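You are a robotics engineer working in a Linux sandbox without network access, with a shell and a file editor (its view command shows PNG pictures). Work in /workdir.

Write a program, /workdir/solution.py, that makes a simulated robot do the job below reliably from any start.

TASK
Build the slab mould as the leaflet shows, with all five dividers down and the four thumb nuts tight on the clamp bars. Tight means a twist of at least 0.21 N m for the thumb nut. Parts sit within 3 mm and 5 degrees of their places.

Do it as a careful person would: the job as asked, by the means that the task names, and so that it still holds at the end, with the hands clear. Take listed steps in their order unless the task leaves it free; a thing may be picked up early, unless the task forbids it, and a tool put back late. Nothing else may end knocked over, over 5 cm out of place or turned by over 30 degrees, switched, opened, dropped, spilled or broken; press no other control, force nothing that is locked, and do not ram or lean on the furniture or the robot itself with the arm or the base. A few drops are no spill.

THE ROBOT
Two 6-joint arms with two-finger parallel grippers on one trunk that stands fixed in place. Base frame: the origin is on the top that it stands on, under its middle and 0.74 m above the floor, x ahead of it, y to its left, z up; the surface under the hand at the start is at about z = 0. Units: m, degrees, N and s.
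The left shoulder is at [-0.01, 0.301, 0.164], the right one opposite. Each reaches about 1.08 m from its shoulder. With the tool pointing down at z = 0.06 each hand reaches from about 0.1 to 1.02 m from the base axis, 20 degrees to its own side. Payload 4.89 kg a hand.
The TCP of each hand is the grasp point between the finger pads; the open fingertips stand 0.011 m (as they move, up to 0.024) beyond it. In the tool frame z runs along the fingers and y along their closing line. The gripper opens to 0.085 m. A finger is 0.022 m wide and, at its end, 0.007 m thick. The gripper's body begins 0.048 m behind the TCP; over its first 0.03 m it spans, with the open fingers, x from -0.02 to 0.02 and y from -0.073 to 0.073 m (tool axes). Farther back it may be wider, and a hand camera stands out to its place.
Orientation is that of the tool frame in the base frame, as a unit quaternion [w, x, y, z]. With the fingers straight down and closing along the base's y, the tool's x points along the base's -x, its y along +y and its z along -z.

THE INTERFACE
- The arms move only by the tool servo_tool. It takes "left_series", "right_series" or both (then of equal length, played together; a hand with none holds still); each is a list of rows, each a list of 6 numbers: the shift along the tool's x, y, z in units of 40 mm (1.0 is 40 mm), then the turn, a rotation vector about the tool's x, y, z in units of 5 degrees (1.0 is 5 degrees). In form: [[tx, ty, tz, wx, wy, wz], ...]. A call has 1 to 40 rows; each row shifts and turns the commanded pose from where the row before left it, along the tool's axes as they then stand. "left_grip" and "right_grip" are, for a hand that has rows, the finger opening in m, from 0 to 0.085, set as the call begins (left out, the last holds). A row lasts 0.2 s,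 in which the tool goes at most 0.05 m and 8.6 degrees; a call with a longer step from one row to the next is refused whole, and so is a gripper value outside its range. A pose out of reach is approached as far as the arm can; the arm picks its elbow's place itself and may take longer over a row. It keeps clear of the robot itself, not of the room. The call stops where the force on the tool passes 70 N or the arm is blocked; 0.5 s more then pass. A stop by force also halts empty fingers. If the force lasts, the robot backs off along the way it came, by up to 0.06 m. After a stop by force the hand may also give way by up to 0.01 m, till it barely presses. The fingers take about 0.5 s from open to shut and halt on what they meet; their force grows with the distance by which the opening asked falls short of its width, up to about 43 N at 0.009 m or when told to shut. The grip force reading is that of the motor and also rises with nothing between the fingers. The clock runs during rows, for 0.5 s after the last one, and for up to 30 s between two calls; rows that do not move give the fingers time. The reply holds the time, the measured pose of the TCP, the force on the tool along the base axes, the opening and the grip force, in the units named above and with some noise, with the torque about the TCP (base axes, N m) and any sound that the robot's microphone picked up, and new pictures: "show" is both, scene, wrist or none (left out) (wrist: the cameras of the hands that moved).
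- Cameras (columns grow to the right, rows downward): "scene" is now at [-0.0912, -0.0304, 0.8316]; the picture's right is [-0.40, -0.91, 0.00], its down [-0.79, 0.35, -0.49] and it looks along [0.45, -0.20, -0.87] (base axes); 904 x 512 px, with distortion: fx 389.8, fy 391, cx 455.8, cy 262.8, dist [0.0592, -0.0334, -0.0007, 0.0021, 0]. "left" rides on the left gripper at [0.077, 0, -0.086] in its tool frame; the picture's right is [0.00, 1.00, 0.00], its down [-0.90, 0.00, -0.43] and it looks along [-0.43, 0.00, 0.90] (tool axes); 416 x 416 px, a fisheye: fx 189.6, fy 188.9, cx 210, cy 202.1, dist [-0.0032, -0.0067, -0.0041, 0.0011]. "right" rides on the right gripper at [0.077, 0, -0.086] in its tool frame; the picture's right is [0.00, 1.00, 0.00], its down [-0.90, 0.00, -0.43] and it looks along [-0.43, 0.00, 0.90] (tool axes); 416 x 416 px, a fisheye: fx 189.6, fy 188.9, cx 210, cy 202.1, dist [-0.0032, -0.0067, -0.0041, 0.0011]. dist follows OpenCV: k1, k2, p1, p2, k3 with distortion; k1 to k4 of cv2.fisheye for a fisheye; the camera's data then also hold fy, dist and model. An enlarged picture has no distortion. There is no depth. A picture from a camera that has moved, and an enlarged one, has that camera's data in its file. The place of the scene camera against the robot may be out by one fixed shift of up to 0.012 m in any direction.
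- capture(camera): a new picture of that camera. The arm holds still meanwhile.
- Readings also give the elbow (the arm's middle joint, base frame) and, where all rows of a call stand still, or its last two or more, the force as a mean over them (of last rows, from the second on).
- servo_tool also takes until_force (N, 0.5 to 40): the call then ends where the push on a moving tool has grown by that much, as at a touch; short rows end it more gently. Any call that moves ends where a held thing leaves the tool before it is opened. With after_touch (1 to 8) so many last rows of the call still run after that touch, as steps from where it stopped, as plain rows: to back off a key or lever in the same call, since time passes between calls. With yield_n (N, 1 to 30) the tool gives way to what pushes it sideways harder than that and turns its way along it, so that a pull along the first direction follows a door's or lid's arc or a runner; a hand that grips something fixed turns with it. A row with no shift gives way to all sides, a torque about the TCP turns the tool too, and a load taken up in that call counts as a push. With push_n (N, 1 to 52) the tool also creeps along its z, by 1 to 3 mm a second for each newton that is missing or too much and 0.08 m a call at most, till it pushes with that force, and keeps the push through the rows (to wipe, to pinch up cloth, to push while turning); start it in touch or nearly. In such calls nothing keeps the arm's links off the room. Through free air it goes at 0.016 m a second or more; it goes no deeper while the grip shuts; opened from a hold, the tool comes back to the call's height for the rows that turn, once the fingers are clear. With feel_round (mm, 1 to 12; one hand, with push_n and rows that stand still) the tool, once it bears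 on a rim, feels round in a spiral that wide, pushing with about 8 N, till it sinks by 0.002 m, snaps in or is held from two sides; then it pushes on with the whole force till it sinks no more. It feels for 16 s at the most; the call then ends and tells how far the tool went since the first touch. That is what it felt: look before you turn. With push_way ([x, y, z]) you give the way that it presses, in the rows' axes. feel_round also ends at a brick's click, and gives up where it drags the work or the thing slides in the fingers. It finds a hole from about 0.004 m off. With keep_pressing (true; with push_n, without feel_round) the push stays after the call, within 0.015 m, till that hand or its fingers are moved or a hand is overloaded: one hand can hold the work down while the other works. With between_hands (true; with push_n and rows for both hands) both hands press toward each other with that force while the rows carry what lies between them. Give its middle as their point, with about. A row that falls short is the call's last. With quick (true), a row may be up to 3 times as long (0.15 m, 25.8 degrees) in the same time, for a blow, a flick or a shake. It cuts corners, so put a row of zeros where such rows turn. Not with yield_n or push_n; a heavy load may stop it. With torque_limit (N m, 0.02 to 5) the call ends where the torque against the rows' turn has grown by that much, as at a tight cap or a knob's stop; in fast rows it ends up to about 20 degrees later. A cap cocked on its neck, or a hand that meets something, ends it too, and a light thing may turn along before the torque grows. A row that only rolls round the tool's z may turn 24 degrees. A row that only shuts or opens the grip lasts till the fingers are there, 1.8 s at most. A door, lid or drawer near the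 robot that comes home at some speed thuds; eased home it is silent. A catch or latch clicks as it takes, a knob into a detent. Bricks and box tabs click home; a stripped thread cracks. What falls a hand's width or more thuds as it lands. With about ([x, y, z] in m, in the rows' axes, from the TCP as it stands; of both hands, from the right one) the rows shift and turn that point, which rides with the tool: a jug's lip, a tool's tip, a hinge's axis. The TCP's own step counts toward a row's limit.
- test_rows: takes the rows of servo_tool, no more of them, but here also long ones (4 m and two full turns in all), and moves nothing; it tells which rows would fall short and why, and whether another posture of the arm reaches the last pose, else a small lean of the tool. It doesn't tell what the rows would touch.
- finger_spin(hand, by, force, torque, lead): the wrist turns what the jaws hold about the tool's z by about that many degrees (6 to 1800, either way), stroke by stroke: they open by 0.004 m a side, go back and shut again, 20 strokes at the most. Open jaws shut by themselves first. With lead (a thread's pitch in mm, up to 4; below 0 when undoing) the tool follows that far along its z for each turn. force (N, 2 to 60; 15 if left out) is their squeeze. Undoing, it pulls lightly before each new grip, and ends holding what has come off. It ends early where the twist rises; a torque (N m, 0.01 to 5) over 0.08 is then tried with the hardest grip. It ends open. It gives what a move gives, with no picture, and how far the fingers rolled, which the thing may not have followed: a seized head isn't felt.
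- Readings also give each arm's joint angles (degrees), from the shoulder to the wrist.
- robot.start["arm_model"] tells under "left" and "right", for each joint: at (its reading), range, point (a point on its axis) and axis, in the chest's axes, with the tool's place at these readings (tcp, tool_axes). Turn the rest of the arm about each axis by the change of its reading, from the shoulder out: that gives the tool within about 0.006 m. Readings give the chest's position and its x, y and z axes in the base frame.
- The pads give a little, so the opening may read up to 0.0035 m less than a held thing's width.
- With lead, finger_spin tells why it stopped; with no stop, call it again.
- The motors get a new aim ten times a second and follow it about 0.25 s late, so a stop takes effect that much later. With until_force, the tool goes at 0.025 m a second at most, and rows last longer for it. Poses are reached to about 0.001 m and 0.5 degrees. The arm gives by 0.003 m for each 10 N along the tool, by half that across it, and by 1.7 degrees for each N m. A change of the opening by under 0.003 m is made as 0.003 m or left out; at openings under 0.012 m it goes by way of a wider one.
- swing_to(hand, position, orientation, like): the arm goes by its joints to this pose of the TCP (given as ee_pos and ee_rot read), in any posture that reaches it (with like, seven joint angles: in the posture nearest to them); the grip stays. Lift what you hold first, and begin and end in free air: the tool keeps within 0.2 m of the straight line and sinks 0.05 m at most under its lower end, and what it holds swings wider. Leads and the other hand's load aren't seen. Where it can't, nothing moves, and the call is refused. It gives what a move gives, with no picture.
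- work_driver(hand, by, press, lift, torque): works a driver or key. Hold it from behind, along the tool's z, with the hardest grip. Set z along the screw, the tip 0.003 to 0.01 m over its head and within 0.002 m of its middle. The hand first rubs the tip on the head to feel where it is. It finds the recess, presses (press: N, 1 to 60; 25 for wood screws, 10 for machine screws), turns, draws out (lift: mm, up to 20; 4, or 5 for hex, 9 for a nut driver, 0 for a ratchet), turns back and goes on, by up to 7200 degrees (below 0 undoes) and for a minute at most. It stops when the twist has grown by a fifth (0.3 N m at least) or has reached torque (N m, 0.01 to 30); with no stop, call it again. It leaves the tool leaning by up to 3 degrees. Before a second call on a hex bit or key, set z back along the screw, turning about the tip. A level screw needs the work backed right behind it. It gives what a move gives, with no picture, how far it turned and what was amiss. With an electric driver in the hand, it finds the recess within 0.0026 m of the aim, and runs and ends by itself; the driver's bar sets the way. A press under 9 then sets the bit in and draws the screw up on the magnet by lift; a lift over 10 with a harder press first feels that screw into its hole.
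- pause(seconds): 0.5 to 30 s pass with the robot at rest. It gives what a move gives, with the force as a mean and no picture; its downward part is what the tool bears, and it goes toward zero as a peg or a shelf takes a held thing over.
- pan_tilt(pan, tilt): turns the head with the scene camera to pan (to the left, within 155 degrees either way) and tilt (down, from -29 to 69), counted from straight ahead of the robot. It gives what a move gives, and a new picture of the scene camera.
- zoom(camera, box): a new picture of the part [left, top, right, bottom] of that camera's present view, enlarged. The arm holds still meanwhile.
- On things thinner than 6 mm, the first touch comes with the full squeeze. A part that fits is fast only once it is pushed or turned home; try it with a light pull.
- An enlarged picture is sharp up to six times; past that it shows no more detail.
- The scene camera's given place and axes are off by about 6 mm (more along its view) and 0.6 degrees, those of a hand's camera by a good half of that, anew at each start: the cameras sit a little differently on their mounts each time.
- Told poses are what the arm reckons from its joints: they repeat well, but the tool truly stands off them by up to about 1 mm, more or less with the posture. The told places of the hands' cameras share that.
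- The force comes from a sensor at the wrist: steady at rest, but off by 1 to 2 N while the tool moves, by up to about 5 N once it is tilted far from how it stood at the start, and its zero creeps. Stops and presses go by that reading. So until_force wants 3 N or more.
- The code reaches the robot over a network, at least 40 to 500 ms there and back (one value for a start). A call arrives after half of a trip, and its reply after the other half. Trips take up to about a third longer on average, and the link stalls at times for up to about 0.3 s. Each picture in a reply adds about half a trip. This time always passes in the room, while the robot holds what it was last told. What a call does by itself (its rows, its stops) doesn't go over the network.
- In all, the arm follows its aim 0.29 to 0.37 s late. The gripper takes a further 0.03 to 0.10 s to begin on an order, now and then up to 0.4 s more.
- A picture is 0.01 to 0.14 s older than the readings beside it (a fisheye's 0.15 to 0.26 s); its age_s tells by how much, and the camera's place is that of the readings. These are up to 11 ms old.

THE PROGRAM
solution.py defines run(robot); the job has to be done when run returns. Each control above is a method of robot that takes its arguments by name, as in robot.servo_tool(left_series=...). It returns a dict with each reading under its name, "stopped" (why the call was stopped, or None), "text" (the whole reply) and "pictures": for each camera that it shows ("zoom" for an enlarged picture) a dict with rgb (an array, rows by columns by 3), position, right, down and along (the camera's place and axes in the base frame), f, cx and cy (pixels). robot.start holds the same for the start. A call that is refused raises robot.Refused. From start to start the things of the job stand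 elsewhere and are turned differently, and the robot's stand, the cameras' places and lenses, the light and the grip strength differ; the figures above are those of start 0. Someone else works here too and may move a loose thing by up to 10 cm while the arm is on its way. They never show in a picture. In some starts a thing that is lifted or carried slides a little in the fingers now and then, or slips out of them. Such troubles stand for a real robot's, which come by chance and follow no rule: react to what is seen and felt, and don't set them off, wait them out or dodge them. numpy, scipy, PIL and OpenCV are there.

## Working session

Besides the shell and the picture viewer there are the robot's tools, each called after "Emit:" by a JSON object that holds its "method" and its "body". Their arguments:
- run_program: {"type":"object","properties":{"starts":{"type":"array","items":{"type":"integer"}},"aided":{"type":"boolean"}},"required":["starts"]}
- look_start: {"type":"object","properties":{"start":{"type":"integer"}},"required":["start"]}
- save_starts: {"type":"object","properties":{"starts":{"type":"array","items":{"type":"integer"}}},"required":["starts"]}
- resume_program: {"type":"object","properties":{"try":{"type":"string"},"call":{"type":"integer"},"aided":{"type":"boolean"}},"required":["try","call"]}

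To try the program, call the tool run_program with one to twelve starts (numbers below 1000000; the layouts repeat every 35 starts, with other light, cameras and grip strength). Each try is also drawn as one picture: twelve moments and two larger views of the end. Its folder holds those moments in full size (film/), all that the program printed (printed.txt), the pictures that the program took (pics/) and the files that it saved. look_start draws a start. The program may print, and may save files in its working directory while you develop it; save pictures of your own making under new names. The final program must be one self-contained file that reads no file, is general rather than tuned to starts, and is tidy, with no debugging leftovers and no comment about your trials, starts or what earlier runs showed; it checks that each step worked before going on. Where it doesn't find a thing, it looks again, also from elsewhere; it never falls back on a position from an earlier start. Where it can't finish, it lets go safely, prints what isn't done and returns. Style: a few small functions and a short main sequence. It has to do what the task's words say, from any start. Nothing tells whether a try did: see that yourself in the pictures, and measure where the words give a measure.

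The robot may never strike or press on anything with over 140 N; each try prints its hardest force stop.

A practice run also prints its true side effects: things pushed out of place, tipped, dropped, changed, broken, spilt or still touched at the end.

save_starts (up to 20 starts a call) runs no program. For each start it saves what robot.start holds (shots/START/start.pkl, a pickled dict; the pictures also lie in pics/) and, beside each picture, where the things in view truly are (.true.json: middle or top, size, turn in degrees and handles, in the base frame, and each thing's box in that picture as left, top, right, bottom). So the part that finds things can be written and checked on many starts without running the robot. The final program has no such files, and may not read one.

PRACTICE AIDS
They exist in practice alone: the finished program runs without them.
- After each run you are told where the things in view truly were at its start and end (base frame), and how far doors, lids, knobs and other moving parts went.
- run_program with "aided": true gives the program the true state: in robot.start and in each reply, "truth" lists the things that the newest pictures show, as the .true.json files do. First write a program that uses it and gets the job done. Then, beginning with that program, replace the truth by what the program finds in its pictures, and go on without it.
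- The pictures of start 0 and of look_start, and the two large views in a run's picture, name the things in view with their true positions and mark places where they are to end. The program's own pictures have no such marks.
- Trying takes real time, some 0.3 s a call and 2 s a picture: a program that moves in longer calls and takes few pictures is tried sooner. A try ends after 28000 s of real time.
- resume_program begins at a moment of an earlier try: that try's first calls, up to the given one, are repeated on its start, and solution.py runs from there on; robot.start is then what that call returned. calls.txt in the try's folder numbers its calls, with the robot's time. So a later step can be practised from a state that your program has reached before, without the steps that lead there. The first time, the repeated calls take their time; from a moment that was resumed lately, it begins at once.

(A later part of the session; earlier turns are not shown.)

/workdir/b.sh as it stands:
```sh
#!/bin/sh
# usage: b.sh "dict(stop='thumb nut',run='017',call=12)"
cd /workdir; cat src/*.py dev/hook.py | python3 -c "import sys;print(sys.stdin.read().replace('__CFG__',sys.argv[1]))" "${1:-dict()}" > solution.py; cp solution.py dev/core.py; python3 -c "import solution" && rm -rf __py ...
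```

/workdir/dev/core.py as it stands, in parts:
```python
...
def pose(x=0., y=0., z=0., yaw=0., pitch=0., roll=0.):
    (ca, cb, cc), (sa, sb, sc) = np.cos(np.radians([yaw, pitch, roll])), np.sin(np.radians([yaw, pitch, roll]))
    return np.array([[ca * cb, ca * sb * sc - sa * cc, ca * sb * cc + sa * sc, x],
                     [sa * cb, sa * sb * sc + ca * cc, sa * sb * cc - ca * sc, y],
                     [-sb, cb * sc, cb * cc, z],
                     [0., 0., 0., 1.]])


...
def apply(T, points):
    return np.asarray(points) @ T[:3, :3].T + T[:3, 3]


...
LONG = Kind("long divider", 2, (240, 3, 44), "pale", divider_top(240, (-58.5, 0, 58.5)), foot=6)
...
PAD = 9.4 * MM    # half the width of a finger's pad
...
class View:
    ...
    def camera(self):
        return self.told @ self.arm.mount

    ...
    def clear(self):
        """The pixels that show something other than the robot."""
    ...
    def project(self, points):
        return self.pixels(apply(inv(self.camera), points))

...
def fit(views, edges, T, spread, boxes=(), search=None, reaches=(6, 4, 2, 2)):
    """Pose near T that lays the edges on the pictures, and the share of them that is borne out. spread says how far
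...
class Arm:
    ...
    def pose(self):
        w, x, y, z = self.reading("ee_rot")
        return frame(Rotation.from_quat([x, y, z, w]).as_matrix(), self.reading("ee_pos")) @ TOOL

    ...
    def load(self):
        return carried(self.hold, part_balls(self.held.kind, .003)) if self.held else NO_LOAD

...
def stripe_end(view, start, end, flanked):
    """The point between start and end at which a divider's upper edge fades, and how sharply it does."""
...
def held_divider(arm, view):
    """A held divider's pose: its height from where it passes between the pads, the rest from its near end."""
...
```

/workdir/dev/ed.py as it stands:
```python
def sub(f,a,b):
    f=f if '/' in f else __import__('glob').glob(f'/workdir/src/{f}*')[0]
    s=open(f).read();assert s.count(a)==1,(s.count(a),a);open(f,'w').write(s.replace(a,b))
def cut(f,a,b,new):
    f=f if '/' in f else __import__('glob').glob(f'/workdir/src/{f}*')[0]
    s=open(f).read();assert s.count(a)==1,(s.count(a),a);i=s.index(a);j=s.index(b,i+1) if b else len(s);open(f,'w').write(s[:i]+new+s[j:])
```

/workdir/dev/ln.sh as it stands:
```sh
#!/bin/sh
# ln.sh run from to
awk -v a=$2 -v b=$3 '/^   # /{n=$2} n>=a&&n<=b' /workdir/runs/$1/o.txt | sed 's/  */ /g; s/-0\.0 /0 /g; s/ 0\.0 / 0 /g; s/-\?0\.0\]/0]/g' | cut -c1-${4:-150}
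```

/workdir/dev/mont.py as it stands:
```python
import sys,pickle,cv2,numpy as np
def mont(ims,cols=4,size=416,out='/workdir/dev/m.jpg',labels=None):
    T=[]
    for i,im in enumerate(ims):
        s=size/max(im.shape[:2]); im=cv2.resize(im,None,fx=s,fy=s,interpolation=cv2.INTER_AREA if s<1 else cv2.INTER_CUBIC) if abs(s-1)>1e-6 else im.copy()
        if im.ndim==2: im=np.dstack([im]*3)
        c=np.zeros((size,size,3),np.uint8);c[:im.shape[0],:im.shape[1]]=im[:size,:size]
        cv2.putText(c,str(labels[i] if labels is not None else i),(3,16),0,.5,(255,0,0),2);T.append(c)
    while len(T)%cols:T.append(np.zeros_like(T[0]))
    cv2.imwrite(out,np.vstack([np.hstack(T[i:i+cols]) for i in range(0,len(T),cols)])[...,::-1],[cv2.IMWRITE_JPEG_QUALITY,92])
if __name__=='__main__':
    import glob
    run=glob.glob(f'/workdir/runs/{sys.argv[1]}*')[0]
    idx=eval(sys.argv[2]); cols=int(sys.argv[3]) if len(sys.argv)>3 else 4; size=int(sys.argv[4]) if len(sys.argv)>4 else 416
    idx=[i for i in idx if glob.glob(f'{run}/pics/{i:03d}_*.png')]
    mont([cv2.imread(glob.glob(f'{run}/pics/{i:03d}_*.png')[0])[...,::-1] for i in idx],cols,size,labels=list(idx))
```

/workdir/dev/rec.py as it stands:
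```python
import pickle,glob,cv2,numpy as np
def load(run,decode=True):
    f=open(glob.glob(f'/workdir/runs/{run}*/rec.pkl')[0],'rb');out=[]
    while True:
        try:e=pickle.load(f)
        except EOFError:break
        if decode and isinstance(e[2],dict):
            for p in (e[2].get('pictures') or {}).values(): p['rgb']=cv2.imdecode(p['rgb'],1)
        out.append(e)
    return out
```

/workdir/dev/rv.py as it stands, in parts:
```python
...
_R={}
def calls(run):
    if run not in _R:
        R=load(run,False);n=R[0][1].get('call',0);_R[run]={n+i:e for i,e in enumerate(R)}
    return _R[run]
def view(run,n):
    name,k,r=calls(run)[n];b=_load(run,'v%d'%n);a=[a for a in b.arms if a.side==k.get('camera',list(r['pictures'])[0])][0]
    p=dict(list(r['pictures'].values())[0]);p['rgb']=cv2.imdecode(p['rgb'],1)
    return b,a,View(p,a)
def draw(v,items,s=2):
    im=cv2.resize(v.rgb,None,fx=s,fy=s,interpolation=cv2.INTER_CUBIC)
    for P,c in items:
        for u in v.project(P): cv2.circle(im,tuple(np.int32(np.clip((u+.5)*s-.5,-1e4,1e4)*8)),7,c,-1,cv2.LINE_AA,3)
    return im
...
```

```bash
cd /workdir; dev/ln.sh 048_start159 310 416 160 | grep -v "grip=0.085\|LOOK\|zoom" | head -150
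```

```text
 # 311 t617 R 2 until_force=12 [314.4 -254.7 137.9 | 1.0 -0.2 0.1] F 0 0.2 1.0 M -0.02 -0.03 0.03 w2.8 
> build_in plan 0.7 slot0 turn0 grip 0.5 right long divider[314.8 -254.6 6.0 | 0.8 0 0] hand[0.0 0 47.0 | 0 0.0 0] o17
 # 312 t620 R 12 [358.3 -62.0 172.2 | 88.9 -0.2 0.1] F 0 0.1 0.1 M -0.01 -0.02 0.02 w2.8 
 # 313 t622 R 1 [318.2 -61.6 155.3 | 88.9 -0.3 -0.2] F 0.5 0.5 1.1 M -0.05 0.04 0.04 w2.8 
 hold [0.4 -0.8 -61.4 | 0.1 0 0] 0.96
 mould 0.94 [329.8 -60.8 0 | 88.8 0 0] s1(-0.5 -0.9 -0.3) e1(-0.4 -0.3 -0.5) e0(0.8 0.6 -0.4) l1(0 0.1 0.1) s0(-0.4 -0.3 0.1)
 err [-0.5 39.1 22.9 | 0.1 -0.2 -0.1]
 # 317 t624 R 1 [357.6 -62.0 132.0 | 88.9 -0.2 0] F 0.3 0.6 0.4 M -0.1 0.02 0.03 w2.8 
 err [-0.3 0.1 -0.5 | 0.1 -0.2 -0.1]
 # 319 t627 R 1 until_force=6 [357.3 -62.0 128.4 | 88.9 -0.2 0] F 0.5 0.6 0.4 M -0.04 0.04 0.03 w2.8 STOP touch 
> wiggle right 0.001 0.002 0.004 -0.000 0.001
 # 321 t635 R 30 [357.5 -61.3 128.5 | 88.9 -0.3 -0.2] F 0.26 0.27 11.14 M -0.05 0.12 0.03 w2.8 
 # 322 t636 R 2 [357.6 -61.3 128.5 | 88.9 -0.3 -0.2] F 0.48 0.31 11.11 M -0.06 0.11 0.03 w2.8 
> wiggle right 0.001 0.004 0.003 -0.000 0.002
 # 323 t643 R 30 [359.1 -60.5 127.8 | 88.9 -0.3 -0.5] F 1.76 -0.41 17.55 M -0.13 0.19 0.04 w2.8 
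 # 324 t644 R 2 [359.2 -60.5 127.8 | 88.9 -0.3 -0.5] F 1.84 -0.25 17.46 M -0.12 0.14 0.05 w2.8 
> wiggle right 0.001 0.005 0.003 -0.000 0.003
 # 325 t651 R 30 [359.0 -60.7 126.3 | 89.0 -0.4 -0.6] F 0.93 0.65 22.62 M -0.1 0.04 0.04 w3.2 
 # 326 t652 R 2 [359.0 -60.7 126.3 | 89.0 -0.4 -0.6] F 0.97 0.64 22.58 M -0.06 0.03 0.05 w3.2 
!! TROUBLE a long divider does not find its way in
> back_off
 # 327 t656 R 2 until_force=15 [356.8 -62.2 177.1 | 88.9 -0.2 -0.1] F 0.3 0.7 0.5 M -0.08 0.02 0.02 w2.8 
===== long divider call 327 t 655.5 cpu 105
> put_aside grip 0.5 right long divider[319.2 -60.9 93.9 | 89.0 -0.2 -0.1] hand[0.0 0 47.0 | 0 0.0 0] o17
> set_down grip 0.5 right long divider[357.0 -61.7 47.4 | 88.8 0 0] hand[0.0 0 47.0 | 0 0.0 0] o17 [150.0 -50.0 0 | 88.8 0 0]
 # 328 t658 R 5 [149.8 -51.0 169.7 | 88.9 -0.2 -0.1] F 0.2 -0.4 0.3 M 0.06 0 0.01 w2.8 
 # 329 t659 R 2 [149.9 -50.4 94.9 | 88.9 -0.2 -0.1] F 0.3 0.2 0.6 M 0 0.01 0.06 w2.8 
 # 330 t662 R 2 until_force=8 [150.4 -50.3 60.4 | 88.9 -0.2 -0.1] F 0.4 0.2 2.0 M 0.04 -0.04 0.05 w2.8 STOP touch 
 # 332 t666 R 10 grip=0.006 [150.3 -50.4 60.4 | 88.9 -0.2 0] F 0.16 -0.08 1.25 M 0.03 0.01 0.04 w6.0 
 # 333 t667 R 1 grip=0.017 [150.3 -50.4 60.4 | 88.9 -0.2 0] F 0.17 -0.12 1.21 M 0.04 0 0.04 w16.8 
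 # 334 t668 R 1 [149.8 -50.8 105.8 | 88.9 -0.3 -0.2] F -0.2 0.2 0.7 M -0.01 -0.04 0.02 w16.8 
 # 335 t669 R 1 grip=0.06 [150.1 -50.6 145.4 | 88.9 -0.3 -0.2] F 1.1 -0.3 0.6 M 0.05 0.15 0.02 w60.0 
===== long divider call 335 t 669.3 cpu 105
> survey end board
 mould 0.96 [330.0 -61.1 0 | 88.9 0 0] s1(-0.9 -0.8 -0.3) e1(-0.4 -0.1 -0.6) e0(1.2 0.1 -0.4) l1(0.0 -0.1 0.1) s0(0.0 -0.2 0.0)
 mould 0.94 [330.3 -61.7 0 | 88.9 0 0] s1(-1.6 -0.9 -0.2) e1(-0.9 -0.8 -0.5) e0(1.3 0.2 -0.5) l1(0 0 0.1) s0(0.6 -0.4 0.1)
> inspect grip 0.2 right long divider[150.0 -50.0 0 | 88.8 0 0] hand[0.0 0 47.0 | 0 0.0 0] o17
 # 344 t679 R 8 grip=0.06 [149.9 -50.9 131.9 | 89.0 -0.2 0] F 0.1 -0.1 1.0 M 0.03 0 0.02 w60.0 
 confirm long divider[149.1 -49.6 0 | 89.2 0 0] 1.00
> take grip 0.2 right long divider[149.1 -49.6 0 | 89.2 0 0] hand[0.0 0 47.0 | 0 0.0 0] o17
 # 346 t683 R 2 grip=0.017 [148.9 -50.0 86.8 | 89.5 -0.3 0] F -0.1 0.2 1.2 M 0 -0.04 0.04 w16.4 
 # 347 t685 R 1 until_force=6 [149.1 -50.0 46.6 | 89.5 -0.3 0] F 0 0.3 0.8 M -0.02 0 0.03 w16.4 
 confirm long divider[149.1 -50.1 0 | 89.4 0 0] 0.95
 # 349 t688 R 1 grip=0.0 [149.2 -49.9 46.8 | 89.5 -0.3 0] F 0.2 0.19 1.09 M 0.01 0.03 0.02 w3.2 
 # 351 t693 R 2 until_force=12 [148.5 -50.5 131.7 | 89.5 -0.3 0] F -0.1 0.3 0.5 M -0.02 -0.03 0.03 w2.8 
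> build_in plan 0.5 slot0 turn0 grip 0.2 right long divider[149.1 -50.1 0 | 89.4 0 0] hand[0.0 0 47.0 | 0 0.0 0] o17
 # 352 t696 R 6 [357.8 -61.8 171.9 | 89.0 0 0] F 0.2 0.2 0.3 M -0.01 -0.02 0.04 w2.8 
 # 353 t698 R 1 [318.2 -60.5 154.6 | 89.0 0 0.2] F 0.9 0 1.0 M 0.02 0.09 0.03 w2.8 
 hold [-0.5 0.2 -46.7 | 0 0.0 0] 0.86
 mould 0.94 [329.6 -61.0 0 | 88.8 0 0] s1(-1.0 -0.9 -0.3) e1(-0.5 -1.1 -0.5) e0(0.9 0.7 -0.2) l1(0 0 0.0) s0(0.4 -0.5 0.1)
 err [-0.9 40.4 36.9 | 0.1 0 0.1]
 # 357 t701 R 2 [358.7 -60.8 117.8 | 89.0 -0.2 0.1] F -0.2 0.3 2.2 M 0.12 -0.02 0.05 w2.8 
 err [-0.1 0 0.2 | 0.1 -0.3 0]
 # 359 t704 R 1 until_force=6 [358.8 -60.5 109.5 | 89.0 -0.3 0] F 0.1 -0.5 2.6 M 0.19 -0.01 0.02 w2.8 
 # 361 t706 R 1 until_force=6 [358.6 -60.7 100.3 | 89.0 -0.2 0.1] F 0.2 -0.6 2.4 M 0.15 0 0.04 w2.8 
 # 363 t708 R 1 until_force=7 [358.7 -60.7 93.6 | 89.0 -0.2 0.1] F 0.3 -0.3 2.1 M 0 -0.02 0.04 w2.8 STOP touch 
> wiggle right 0.002 0.002
 # 365 t716 R 30 [358.9 -59.8 93.2 | 88.9 -0.4 -0.1] F -0.85 -0.86 11.39 M -0.02 0.02 0.01 w2.8 
 # 366 t718 R 1 until_force=12 [359.4 -59.9 92.1 | 89.0 -0.3 0.2] F 0.8 0.2 0.5 M -0.01 0.1 0.04 w2.8 STOP touch 
> wiggle right 0.002 0.002
 # 368 t726 R 30 [358.3 -60.3 91.2 | 88.9 0 0.2] F -0.39 -0.48 8.09 M -0.06 0.12 0.01 w2.8 
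 # 369 t727 R 1 until_force=18 [359.0 -60.2 90.2 | 89.0 0.1 0.1] F 0.3 -0.1 -0.1 M 0.04 0.02 0.02 w2.8 STOP touch 
> wiggle right 0.002 0.002
 # 371 t735 R 30 [358.6 -60.1 87.3 | 88.9 0.1 0.1] F 0.18 0.41 4.16 M -0.04 0.07 0.02 w2.8 
!! TROUBLE a long divider does not go down
> back_off
 # 372 t739 R 2 until_force=15 [358.8 -60.6 170.3 | 89.0 0.1 0.1] F 0.5 0.6 0.7 M -0.04 0.06 0.03 w2.8 
===== long divider call 372 t 739.3 cpu 107
> put_aside grip 0.2 right long divider[317.9 -60.9 107.9 | 89.0 0 0.1] hand[0.0 0 47.0 | 0 0.0 0] o17
> set_down grip 0.2 right long divider[358.4 -60.5 38.6 | 88.9 0 0] hand[0.0 0 47.0 | 0 0.0 0] o17 [150.0 -50.0 0 | 88.9 0 0]
 # 373 t742 R 5 [150.2 -50.7 172.0 | 89.0 0 0.2] F 0.9 0 1.4 M 0.03 0.12 0.01 w2.8 
 # 374 t743 R 2 [150.5 -50.3 97.1 | 89.0 0.1 0.1] F 1.0 0.5 1.2 M -0.04 0.1 0.04 w2.8 
 # 375 t746 R 2 until_force=8 [150.2 -49.9 48.6 | 89.0 0.2 0] F 0.6 0.4 1.8 M 0.01 0.05 0.03 w2.8 STOP touch 
 # 377 t750 R 10 grip=0.006 [150.1 -50.2 48.4 | 89.0 -0.3 0] F 0.57 -0.17 0.78 M 0.05 0.06 0.02 w6.0 
 # 378 t751 R 1 grip=0.017 [150.1 -50.2 48.4 | 89.0 -0.3 0] F 0.56 -0.21 0.78 M 0.04 0.04 0.02 w16.8 
 # 379 t752 R 1 [150.3 -50.7 93.5 | 89.0 -0.4 -0.1] F 0.3 -0.1 0.7 M 0.01 0.05 0.02 w16.8 
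 # 380 t754 R 1 grip=0.06 [149.9 -50.3 133.8 | 89.0 -0.2 0.1] F 0.3 0.6 1.1 M -0.05 0.02 0.05 w60.8 
===== long divider call 380 t 753.8 cpu 108
> survey end board
 mould 0.94 [330.2 -62.6 0 | 89.0 0 0] s1(-1.0 -0.7 -0.4) e1(0.3 -1.0 -0.4) e0(1.1 -0.4 -0.3) l1(0 0 0.0) s0(0.7 -0.4 -0.0)
 mould 0.94 [330.1 -63.1 0 | 88.9 0 0] s1(-1.2 -0.8 -0.4) e1(-0.1 -1.6 -0.3) e0(0.9 0.1 -0.1) l1(0 0.1 0.1) s0(1.3 -0.5 -0.0)
> inspect grip 0.2 left long divider[150.0 -50.0 0 | 88.9 0 0] hand[0.0 0 47.0 | 180.0 0 0] o17
 # 389 t763 R 4 [330.4 -98.7 379.8 | 30.0 -0.2 -0.1] F -0.4 0.2 0.1 M 0.02 -0.07 0.02 w85.2 
 # 390 t765 L 8 grip=0.06 [150.3 -48.5 130.5 | -90.9 0.4 0.1] F 0.5 0.2 0.5 M -0.02 0.07 -0.01 w60.0 
 confirm long divider[149.6 -50.7 0 | 88.9 0 0] 1.00
> take grip 0.2 left long divider[149.6 -50.7 0 | 88.9 0 0] hand[0.0 0 47.0 | 180.0 0 0] o17
 # 392 t769 L 2 grip=0.017 [149.6 -51.1 87.2 | -91.3 -0.1 -0.2] F 0.5 -0.1 0.5 M 0.03 0.09 0 w16.4 
 # 393 t771 L 1 until_force=6 [149.8 -51.0 47.1 | -91.3 -0.1 -0.2] F 0.8 -0.6 0.7 M 0.07 0.12 0 w16.4 
 confirm long divider[150.1 -50.3 0 | 89.0 0 0] 1.00
 # 395 t773 L 1 grip=0.0 [149.7 -51.0 47.2 | -91.2 -0.1 -0.2] F 0.67 -0.47 0.85 M 0.09 0.1 0.01 w2.8 
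 # 397 t779 L 2 until_force=12 [149.7 -50.5 131.9 | -91.3 -0.1 -0.2] F -0.2 -0.1 -0.7 M 0.01 -0.03 -0.03 w2.8 
> build_in plan 0.4 slot0 turn0 grip 0.2 left long divider[150.1 -50.3 0 | 89.0 0 0] hand[0.0 0 47.0 | 180.0 0 0] o17
 # 398 t781 R 5 [320.1 -270.3 379.2 | 10.1 0 0.5] F 0.6 -0.4 0.6 M 0.06 0.04 0.05 w85.2 
 # 399 t783 L 6 [358.8 -65.1 172.1 | -91.3 -0.2 -0.2] F 0 0.2 0.4 M -0.05 0.03 -0.02 w2.8 
 # 400 t784 L 1 [318.1 -64.0 154.3 | -91.3 -0.2 -0.1] F 0.7 -0.2 0.5 M 0.06 0.11 -0.02 w2.8 
 hold [-0.7 0.1 -47.2 | 180.0 0 0] 0.97
 mould 0.86 [329.5 -63.7 0 | 88.5 0 0] s1(-1.6 -0.8 -0.5) e1(0.7 -1.9 -0.1) e0(1.3 0.1 -0.0) l1(0.7 0.2 0.0) s0(1.7 -0.5 0.0)
 err [-0.4 39.6 36.1 | -0.3 0.1 0.2]
 # 404 t787 L 2 [357.5 -64.3 118.2 | -90.8 -0.2 -0.2] F -0.1 -0.5 0 M 0.08 -0.03 0.04 w2.8 
 err [-0.4 0.5 0.3 | 0.2 0.2 0.1]
 # 406 t789 L 1 until_force=6 [358.5 -64.4 109.8 | -90.8 -0.2 -0.1] F -0.4 0 0.1 M 0.01 -0.06 0.02 w2.8 
 # 408 t792 L 1 until_force=6 [358.4 -64.4 100.6 | -90.8 -0.2 -0.2] F 1.1 0 0.2 M 0.01 0.15 0 w2.8 
 # 410 t795 L 1 until_force=7 [357.8 -64.2 63.1 | -90.8 -0.2 -0.1] F 1.0 0.2 1.1 M -0.08 0.07 0.01 w2.8 STOP touch 
 # 412 t798 L 1 grip=0.017 [357.8 -64.1 63.0 | -90.8 -0.2 -0.1] F 0.61 0.45 0.62 M -0.08 0.08 0.03 w16.8 
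 # 413 t799 L 1 [358.0 -64.7 98.0 | -90.8 -0.2 -0.1] F 0.2 -0.8 -0.4 M 0.11 0.03 -0.02 w16.8 
 # 414 t800 L 3 grip=0.0 [361.2 -64.6 97.8 | -90.8 -0.2 -0.1] F 0.05 0.14 0.45 M -0.06 -0.01 0.01 w0.0 
 # 415 t802 L 1 until_force=8 [361.4 -64.7 83.8 | -90.8 -0.1 -0.2] F 0.4 -0.5 2.4 M 0.06 0.06 0.02 w0.0 STOP touch 
 # 416 t803 L 1 [361.4 -64.7 83.8 | -90.8 -0.2 -0.1] F 0.28 -0.43 1.85 M 0.05 0.06 0.03 w0.0 
excess 0.0
```

```bash
cd /workdir; for r in runs/04[158]_*; do awk -v r=$r '/^=====/{k=$2} /^   # /{n=$2} /^      hold/{if(k=="long"||k=="cross") print r,k,n,$0}' $r/o.txt; done | sed 's/  */ /g; s/\[//' | awk '{x=$5; z=$7; if (x>2.5||x<-2.5||z<-49.5) print}' | head -60; cat dev/rv.py | head -60
```

```text
runs/041_start19 long 181 hold 1.4 -0.4 -52.2 | 0.1 0.0 -0.0] 0.97
runs/041_start19 cross 304 hold -0.9 -0.5 -58.2 | 0.0 0.0 0.0] 0.85
runs/041_start96 long 234 hold -1.3 0.4 -62.0 | 0.0 -36.0 -0.0] 1.00
runs/041_start96 long 270 hold -0.0 0.4 -51.2 | 0.0 0.0 -0.0] 0.93
runs/045_start104 long 186 hold 30.0 0.5 -47.1 | 180.0 0.0 0.0] 0.92
runs/045_start104 long 223 hold 30.6 0.5 -47.1 | 180.0 0.0 0.0] 0.92
runs/045_start104 cross 253 hold 6.0 0.3 -51.8 | 0.0 -12.0 -0.0] 0.93
runs/045_start104 cross 286 hold 5.6 0.4 -48.7 | -0.0 -12.0 0.0] 0.89
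runs/045_start131 long 205 hold 3.1 0.3 -46.9 | -0.0 0.0 -0.0] 0.92
runs/045_start37 cross 276 hold 0.7 0.1 -51.5 | 0.0 0.0 -0.0] 0.96
runs/045_start37 cross 308 hold 1.0 0.1 -51.5 | 0.0 0.0 -0.0] 0.89
runs/045_start55 long 242 hold 6.1 0.6 -48.0 | -0.0 -12.0 0.0] 1.00
runs/045_start55 long 278 hold 7.0 0.5 -49.7 | -0.0 -12.0 0.0] 0.96
runs/045_start79 cross 289 hold 0.2 0.7 -53.0 | -0.1 0.0 0.0] 0.90
runs/045_start85 cross 283 hold 5.0 0.6 -47.9 | 0.0 -12.0 -0.0] 1.00
runs/048_start143 long 189 hold 4.9 0.3 -52.1 | -0.0 0.0 -0.0] 0.93
runs/048_start143 long 483 hold 65.2 0.0 -47.3 | -0.0 0.0 0.0] 0.90
runs/048_start143 cross 802 hold -1.6 0.3 -51.6 | 0.0 0.0 0.0] 0.91
runs/048_start143 cross 861 hold -0.6 0.3 -54.3 | -0.0 0.0 -0.0] 0.90
runs/048_start145 cross 520 hold 0.8 0.2 -61.8 | -0.0 0.0 0.0] 0.82
runs/048_start147 cross 270 hold 2.9 0.2 -46.6 | 0.0 0.0 -0.0] 0.95
runs/048_start153 long 202 hold 6.9 -0.4 -48.2 | 0.0 -12.0 -0.0] 0.79
runs/048_start159 long 316 hold 0.4 -0.8 -61.4 | 0.1 0.0 0.0] 0.96
from core import *
from core import _load,_e6 as e6;load_ck=_load
from rec import load
from mont import mont
np.set_printoptions(precision=3,suppress=True,linewidth=170)
_R={}
def calls(run):
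    if run not in _R:
        R=load(run,False);n=R[0][1].get('call',0);_R[run]={n+i:e for i,e in enumerate(R)}
    return _R[run]
def view(run,n):
    name,k,r=calls(run)[n];b=_load(run,'v%d'%n);a=[a for a in b.arms if a.side==k.get('camera',list(r['pictures'])[0])][0]
    p=dict(list(r['pictures'].values())[0]);p['rgb']=cv2.imdecode(p['rgb'],1)
    return b,a,View(p,a)
def draw(v,items,s=2):
    im=cv2.resize(v.rgb,None,fx=s,fy=s,interpolation=cv2.INTER_CUBIC)
    for P,c in items:
        for u in v.project(P): cv2.circle(im,tuple(np.int32(np.clip((u+.5)*s-.5,-1e4,1e4)*8)),7,c,-1,cv2.LINE_AA,3)
    return im
def overlay(b,v,s=2):
    I=[]
    for p in [b.base]+b.parts:
        P=apply(p.pose,p.kind.edges[:,2]);I.append((P[v.sees(P,b.boxes(p))],(255,0,0) if p.seat is not None or p is b.base else (0,255,0)))
    return draw(v,I,s)
```

```bash
cd /workdir; grep -n "SLOTS\|^LONG\|^CROSS\|PAD\b" src/10_parts.py src/15_body.py src/30_arm.py; grep -n "def zoom" -A14 src/30_arm.py; cat dev/mont.py; cat dev/rec.py; for r in runs/04[158]_*; do awk -v r=$r '/^=====/{k=$2} /^   # .*LOOK/{n=$2} /^      hold/{if(k=="long") print r,n}' $r/o.txt; done | sed 's/runs\///' > dev/longs.txt; wc -l dev/longs.txt
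cat > dev/lg1.py <<'E'
import sys,pickle;sys.path.insert(0,'/workdir/dev')
from rv import *
import rv
from multiprocessing import Pool
from collections import defaultdict
L=defaultdict(list)
for l in open('/workdir/dev/longs.txt'): r,n=l.split();L[r].append(int(n))
def f(r):
    out=[]
    for n in L[r]:
        try:
            b,a,v=view(r,n)
            zs=[]
            for k in (1,2):
                if calls(r)[n+k][0]=='zoom': zs.append(view(r,n+k)[2])
            out.append((r,n,a.hold,v,zs))
        except Exception as e: print(r,n,repr(e))
    rv._R.clear()
    return out
with Pool(4) as p: R=sum(p.map(f,list(L)),[])
pickle.dump(R,open('/workdir/dev/longs.pkl','wb'));print(len(R))
E
cd dev; time python3 lg1.py; nproc
```

```text
src/10_parts.py:132:LONG = Kind("long divider", 2, (240, 3, 44), "pale", divider_top(240, (-58.5, 0, 58.5)), foot=6)
src/10_parts.py:133:CROSS = Kind("cross divider", 3, (174, 3, 44), "blue", divider_top(174), foot=6)
src/10_parts.py:144:SLOTS = {LONG: [(x, 0, .033) for x in (-.0585, 0, .0585)], CROSS: [(x, 0, .011) for x in (-.028, .028)]}
src/15_body.py:4:PAD = 9.4 * MM    # half the width of a finger's pad
97:    def zoom(self, view, point, half=35):
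98-        u, v = np.clip(view.project(point), half, np.array(view.rgb.shape[1::-1]) - half).astype(int).tolist()
99-        reply = self.robot.zoom(camera=self.side, box=[u - half, v - half, u + half, v + half])
100-        return View(reply["pictures"]["zoom"], self)
101-
102-
import sys,pickle,cv2,numpy as np
def mont(ims,cols=4,size=416,out='/workdir/dev/m.jpg',labels=None):
    T=[]
    for i,im in enumerate(ims):
        s=size/max(im.shape[:2]); im=cv2.resize(im,None,fx=s,fy=s,interpolation=cv2.INTER_AREA if s<1 else cv2.INTER_CUBIC) if abs(s-1)>1e-6 else im.copy()
        if im.ndim==2: im=np.dstack([im]*3)
        c=np.zeros((size,size,3),np.uint8);c[:im.shape[0],:im.shape[1]]=im[:size,:size]
        cv2.putText(c,str(labels[i] if labels is not None else i),(3,16),0,.5,(255,0,0),2);T.append(c)
    while len(T)%cols:T.append(np.zeros_like(T[0]))
    cv2.imwrite(out,np.vstack([np.hstack(T[i:i+cols]) for i in range(0,len(T),cols)])[...,::-1],[cv2.IMWRITE_JPEG_QUALITY,92])
if __name__=='__main__':
    import glob
    run=glob.glob(f'/workdir/runs/{sys.argv[1]}*')[0]
    idx=eval(sys.argv[2]); cols=int(sys.argv[3]) if len(sys.argv)>3 else 4; size=int(sys.argv[4]) if len(sys.argv)>4 else 416
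    idx=[i for i in idx if glob.glob(f'{run}/pics/{i:03d}_*.png')]
    mont([cv2.imread(glob.glob(f'{run}/pics/{i:03d}_*.png')[0])[...,::-1] for i in idx],cols,size,labels=list(idx))
import pickle,glob,cv2,numpy as np
def load(run,decode=True):
    f=open(glob.glob(f'/workdir/runs/{run}*/rec.pkl')[0],'rb');out=[]
    while True:
        try:e=pickle.load(f)
        except EOFError:break
        if decode and isinstance(e[2],dict):
            for p in (e[2].get('pictures') or {}).values(): p['rgb']=cv2.imdecode(p['rgb'],1)
        out.append(e)
    return out
72 dev/longs.txt
72
2
real	0m6.757s
user	0m4.951s
sys	0m4.983s
```

```bash
cd /workdir/dev; cat > lg2.py <<'E'
from rv import *
import pickle
R=pickle.load(open('longs.pkl','rb'))
ims=[];lab=[]
for i,(r,n,h,v,zs) in enumerate(R):
    if r[-3:] in('143','159'): ims.append(v.rgb);lab.append('%d %s %d'%(i,r[-3:],n))
mont(ims,4,416,labels=lab)
S=[]
for i,(r,n,h,v,zs) in enumerate(R):
    s=-np.sign(h[0,0])
    x,y=np.meshgrid(np.arange(0,.135,.00025)*s,np.arange(-.004,.004,.00025))
    P=apply(v.hand@h,np.stack([x,y,0*x+.044],-1))
    im=cv2.remap(v.rgb,np.float32(v.project(P)),None,cv2.INTER_CUBIC)
    im=np.vstack([im,np.zeros((3,im.shape[1],3),np.uint8)]);im[-6:,int(58.5*4)]=(255,0,0);im[-6:,480]=(255,0,0)
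    cv2.putText(im,'%d'%i,(3,22),0,.6,(255,0,0),2);S.append(im)
cv2.imwrite('m2.png',np.hstack([np.vstack(S[k:k+24]) for k in (0,24,48)])[...,::-1])
E
python3 lg2.py
```

```text
(no output)
```

View /workdir/dev/m.jpg

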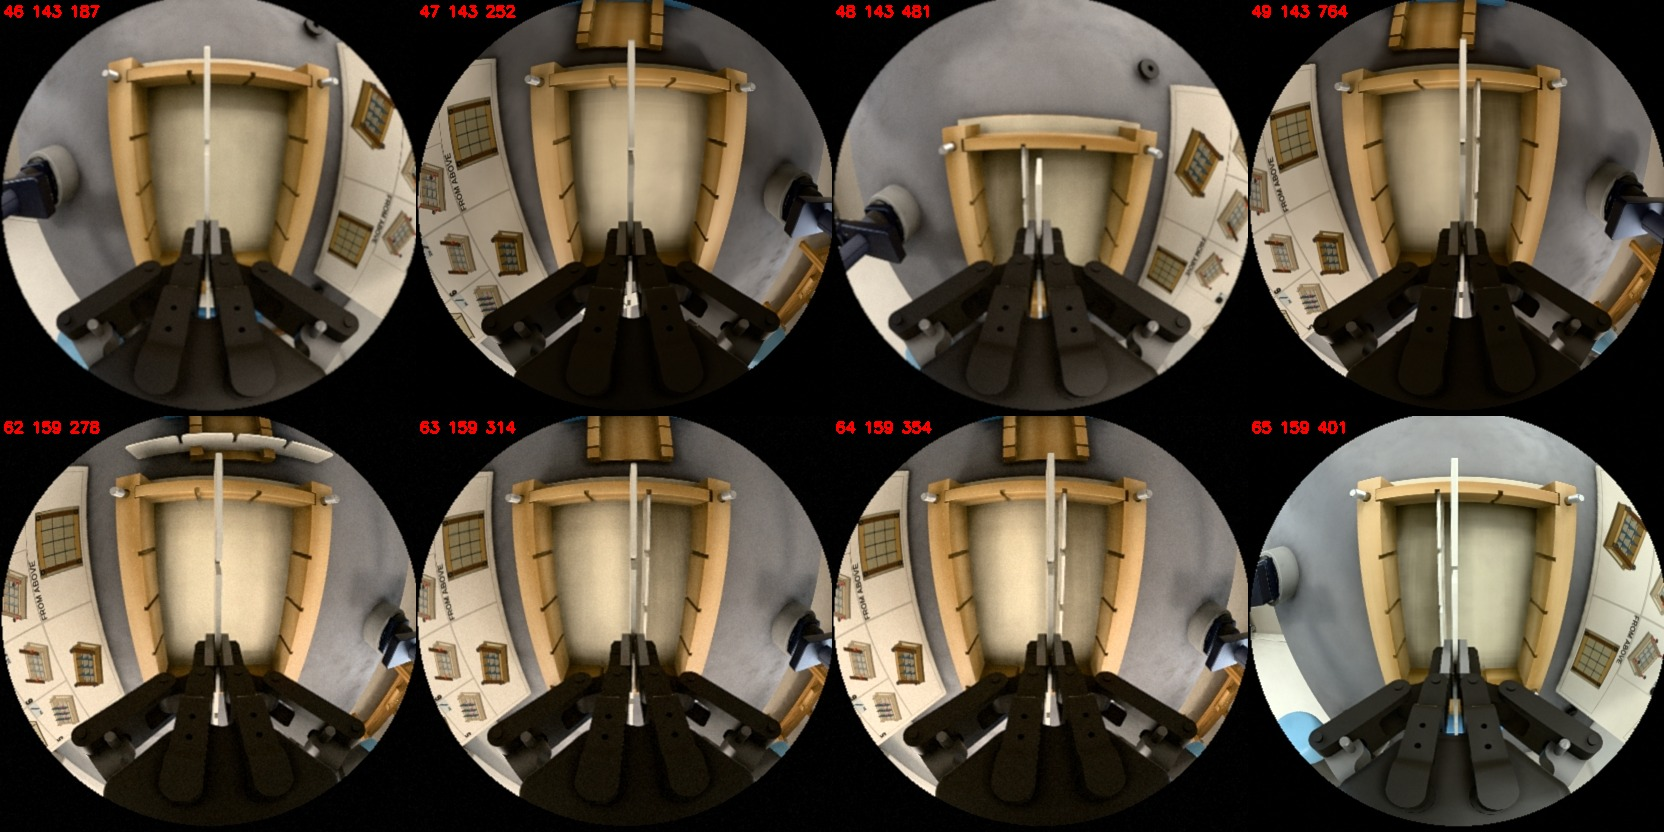

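View /workdir/dev/m2.png

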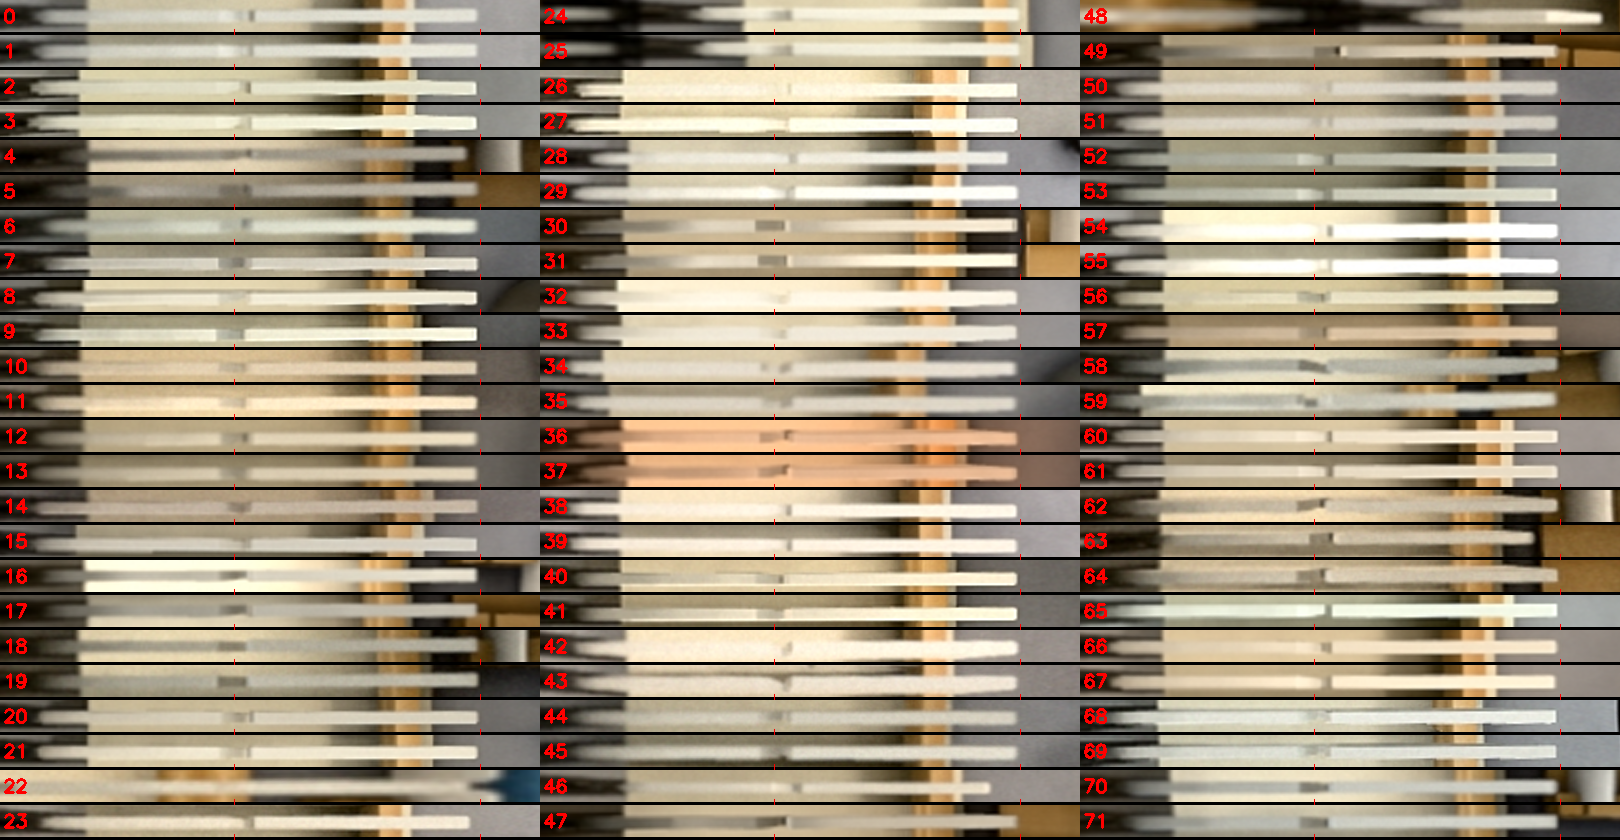

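```bash
cd /workdir/dev; cat > lg3.py <<'E'
from rv import *
import pickle
R=pickle.load(open('longs.pkl','rb'))
ims=[];lab=[]
for i in (4,23,28,29,46,47,63,64):
    r,n,h,v,zs=R[i];kind=LONG
    T,share=fit([v],kind.edges,v.hand@h,dict(y=.0005,yaw=.1),reaches=(2,2))
    end=np.array([-np.sign(h[0,0])*kind.length/2,0,kind.height])
    a,b=apply(inv(v.hand)@T,[end,end*[0,0,1]])
    pad,up=apply(v.hand,a+(b-a)*(-PAD-a[0])/(b-a)[0]),v.hand[:3,2]
    print(i,r,n,[(round((stripe_end(zs[0],pad-d*up,pad+.004*up,False)[0]-pad)@up*1e3,1),round(float(stripe_end(zs[0],pad-d*up,pad+.004*up,False)[1]),2)) for d in(.015,.018,.021,.024)])
    ims.append(draw(zs[0],[(np.array([pad-d*up+.003*v.hand[:3,1] for d in np.arange(0,.026,.005)]),(255,0,0))],1));lab.append(i)
mont(ims,4,416,labels=lab)
E
python3 lg3.py; cd ..; dev/ln.sh 045_start131 200 225 150 | grep -v "LOOK\|zoom"
```

```text
4 041_start19 179 [(np.float64(-5.9), 0.1), (np.float64(-5.9), 0.11), (np.float64(-19.5), 0.22), (np.float64(-19.5), 0.24)]
23 041_start96 268 [(np.float64(-4.1), 0.13), (np.float64(-4.2), 0.14), (np.float64(-4.1), 0.15), (np.float64(-4.1), 0.16)]
28 045_start131 203 [(np.float64(2.3), 0.1), (np.float64(2.4), 0.11), (np.float64(2.3), 0.11), (np.float64(-3.2), 0.12)]
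29 045_start131 247 [(np.float64(-1.0), 0.2), (np.float64(-0.9), 0.22), (np.float64(-0.9), 0.23), (np.float64(-1.0), 0.24)]
46 048_start143 187 [(np.float64(-5.7), 0.04), (np.float64(-17.5), 0.05), (np.float64(-18.4), 0.26), (np.float64(-18.5), 0.27)]
47 048_start143 252 [(np.float64(0.8), 0.13), (np.float64(-17.0), 0.22), (np.float64(-17.0), 0.23), (np.float64(-17.0), 0.24)]
63 048_start159 314 [(np.float64(-14.6), 0.08), (np.float64(-17.6), 0.12), (np.float64(-18.0), 0.25), (np.float64(-18.0), 0.26)]
64 048_start159 354 [(np.float64(1.0), 0.09), (np.float64(1.1), 0.1), (np.float64(-18.2), 0.12), (np.float64(0.9), 0.13)]
 # 200 t460 R 2 until_force=12 [289.8 -691.9 138.2 | -0.6 0 -0.1] F -0.1 0.1 -0.9 M -0.01 0 -0.01 w2.7 
> build_in plan 1.1 slot0 turn180 grip 0.7 right long divider[290.5 -691.3 6.0 | -0.3 0 0] hand[0.0 0 47.0 | 0 0.0 0] o17
 # 201 t466 R 20 [357.9 -434.2 172.1 | -89.6 0 0] F 0.2 0.1 -0.1 M -0.01 0.03 -0.01 w2.7 
 # 202 t467 R 1 [318.2 -434.4 154.6 | -89.4 -0.1 0.1] F 0.8 0.2 0.2 M -0.02 0.11 0 w2.7 
 hold [3.1 0.3 -46.9 | 0 0 0] 0.92
 mould 0.94 [329.1 -434.6 0 | 90.7 0 0] s0(1.7 -1.1 -0.1) s1(-0.5 0 -0.2) e1(0.6 -0.8 0.3) e0(-0.8 1.5 0.1)
 err [4.0 -37.6 36.8 | -0.1 -0.1 0.1]
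 # 206 t471 R 2 [355.5 -429.8 118.5 | -89.5 0 0] F -0.1 0 0.0 M -0.01 -0.01 0.01 w2.7 
 err [-0.1 -0.5 0.8 | -0.1 -0.1 0.1]
 # 208 t474 R 1 until_force=6 [356.4 -431.5 110.6 | -89.4 0.3 0] F -0.3 -3.7 3.9 M 0.23 0.06 0.07 w3.3 
> wiggle right 0.001 0.002 0.003 1.000 0.001
 # 210 t482 R 30 [356.0 -432.2 105.9 | -89.8 -0.2 0.1] F 0.65 -2.68 0.4 M -0.08 -0.04 0.01 w2.7 
 # 211 t483 R 2 [355.9 -432.2 105.8 | -89.8 -0.2 0.1] F 0.62 -2.62 0.3 M -0.1 -0.02 0.01 w2.7 
 # 212 t485 R 1 until_force=6 [356.2 -431.8 101.0 | -89.8 -0.2 0.1] F 0.2 -4.5 1.3 M -0.11 0.04 0.02 w2.7 
 # 214 t489 R 1 until_force=7 [355.7 -430.5 68.4 | -89.7 -0.5 0] F 0.7 -0.1 1.8 M 0.13 0.05 0.07 w2.7 STOP touch 
> wiggle right 0.002 0.002
 # 216 t497 R 30 [356.8 -432.0 68.1 | -89.6 -0.2 0.4] F -0.03 -0.28 11.3 M -0.29 0.01 0 w2.7 
 # 217 t498 R 1 until_force=12 [356.7 -431.3 68.2 | -89.6 -0.3 0.5] F 0.7 -0.6 1.6 M 0 0.0 0 w2.7 STOP touch 
> wiggle right 0.002 0.002
 # 219 t507 R 30 [357.1 -432.2 68.0 | -89.6 -0.2 0.4] F -0.41 0.16 11.31 M -0.12 0.06 0 w2.7 
 # 220 t508 R 1 until_force=18 [356.8 -431.8 68.1 | -89.6 -0.2 0.3] F 0.7 -0.5 2.0 M -0.22 0.01 0.04 w2.7 STOP touch 
 # 222 t511 R 1 grip=0.017 [355.9 -431.1 67.3 | -89.6 0 0.3] F 0.15 -0.08 0.17 M -0.02 0 0.0 w16.8 
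 # 223 t512 R 1 [355.4 -430.9 102.6 | -89.6 0 0.3] F -0.3 0.1 -0.1 M -0.01 -0.03 -0.02 w16.8 
 # 224 t514 R 3 grip=0.0 [359.8 -431.4 102.3 | -89.6 0 0.3] F -0.17 0.19 0.08 M -0.01 -0.03 0 w0.0 
 # 225 t516 R 1 until_force=8 [359.3 -430.7 83.7 | -89.6 0 0.2] F -0.1 0.2 2.0 M -0.03 0.02 0.02 w0.0 STOP touch 
```

View /workdir/dev/m.jpg

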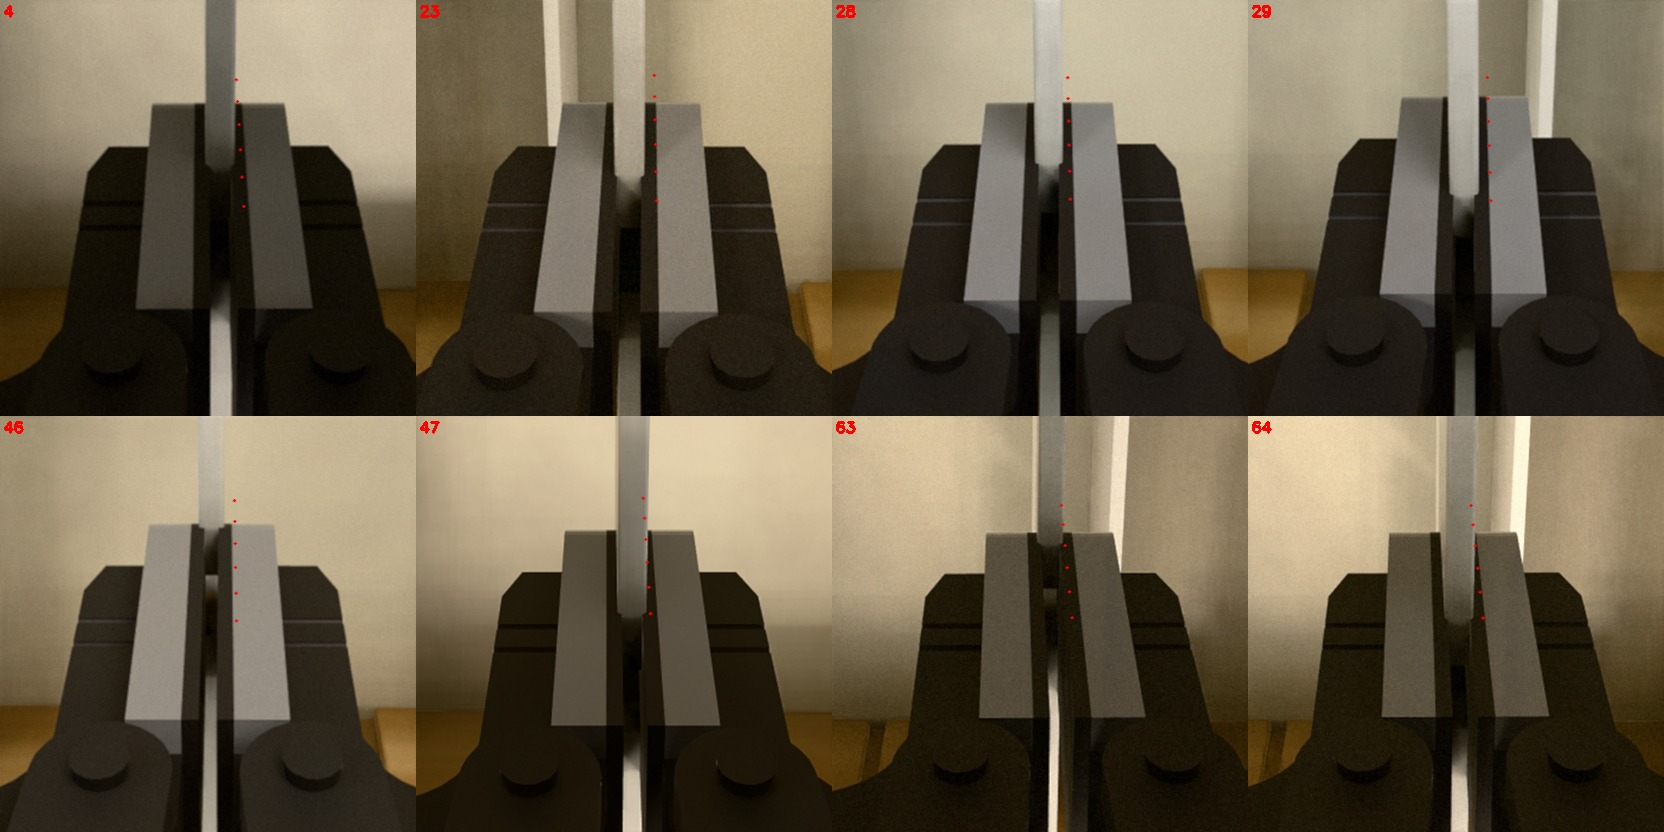

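```bash
cd /workdir; rm -rf src_bak6; cp -r src src_bak6; cd dev; python3 - <<'E'
from ed import sub
sub('50','''        T = pose(*(found - corner) * (sharpness > .2)) @ T
''','''        shift, ray = (found - corner) * (sharpness > .2), found - view.camera[:3, 3]
        if shift @ out < -.002 and ray @ out > .3 * norm(ray):    # seen aslant, an end that has sunk seems drawn in
            shift -= ray * (shift @ out) / (ray @ out)
        T = pose(*shift) @ T
''')
E
cd ..; ./b.sh; cd dev; cat > lg4.py <<'E'
from rv import *
import pickle,types
R=pickle.load(open('longs.pkl','rb'))
for i,(r,n,h,v,zs) in enumerate(R):
    z=list(zs)
    a=types.SimpleNamespace(held=types.SimpleNamespace(kind=LONG),hold=h,zoom=lambda *a:z.pop(0))
    T,s=held_divider(a,v)
    d=(inv(v.hand@h)@T)[:3,3]*1e3
    print('%d:%.1f,%.1f'%(i,d[0]*-np.sign(h[0,0]),d[2]),end='  ')
E
python3 lg4.py
```

```text
0:-0.0,0.0  1:0.1,0.0  2:-0.3,0.0  3:-0.5,-0.0  4:-0.6,-5.9  5:0.1,0.0  6:-0.0,0.0  7:-0.1,0.0  8:-0.1,0.0  9:0.0,0.0  10:-0.3,-0.0  11:-0.4,0.0  12:-0.2,0.0  13:-0.0,0.0  14:-0.1,0.0  15:-0.1,0.0  16:-0.1,0.0  17:-0.5,-0.0  18:-0.3,0.0  19:-0.3,-0.0  20:0.1,0.0  21:-0.2,0.0  22:-1.7,0.0  23:0.2,-4.1  24:-0.3,-0.0  25:-0.2,0.0  26:0.1,-0.0  27:-0.3,0.0  28:0.0,-6.0  29:-0.0,0.0  30:-0.2,-0.0  31:-0.1,-0.0  32:-0.1,0.0  33:-0.0,-0.0  34:-0.3,0.0  35:0.8,-2.2  36:-0.0,-0.0  37:-0.6,0.0  38:-0.7,0.0  39:-0.1,0.0  40:-0.3,0.0  41:-0.0,-0.0  42:0.2,0.0  43:0.0,-0.0  44:-0.2,0.0  45:-0.2,-0.0  46:0.0,-17.2  47:0.2,-0.0  48:9.2,0.0  49:2.6,-6.4  50:-0.0,-0.0  51:-0.3,-0.0  52:-0.0,0.0  53:-0.0,0.0  54:0.3,-0.0  55:-0.2,-0.0  56:-0.1,-0.0  57:-0.3,0.0  58:-0.3,0.0  59:-0.4,-0.0  60:0.1,0.0  61:-0.1,0.0  62:-0.1,0.0  63:-0.5,-14.6  64:0.0,0.0  65:0.2,0.0  66:-0.2,0.0  67:-0.8,-0.0  68:-0.1,0.0  69:0.1,0.0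  70:-0.3,0.0  71:-0.2,0.0  
```

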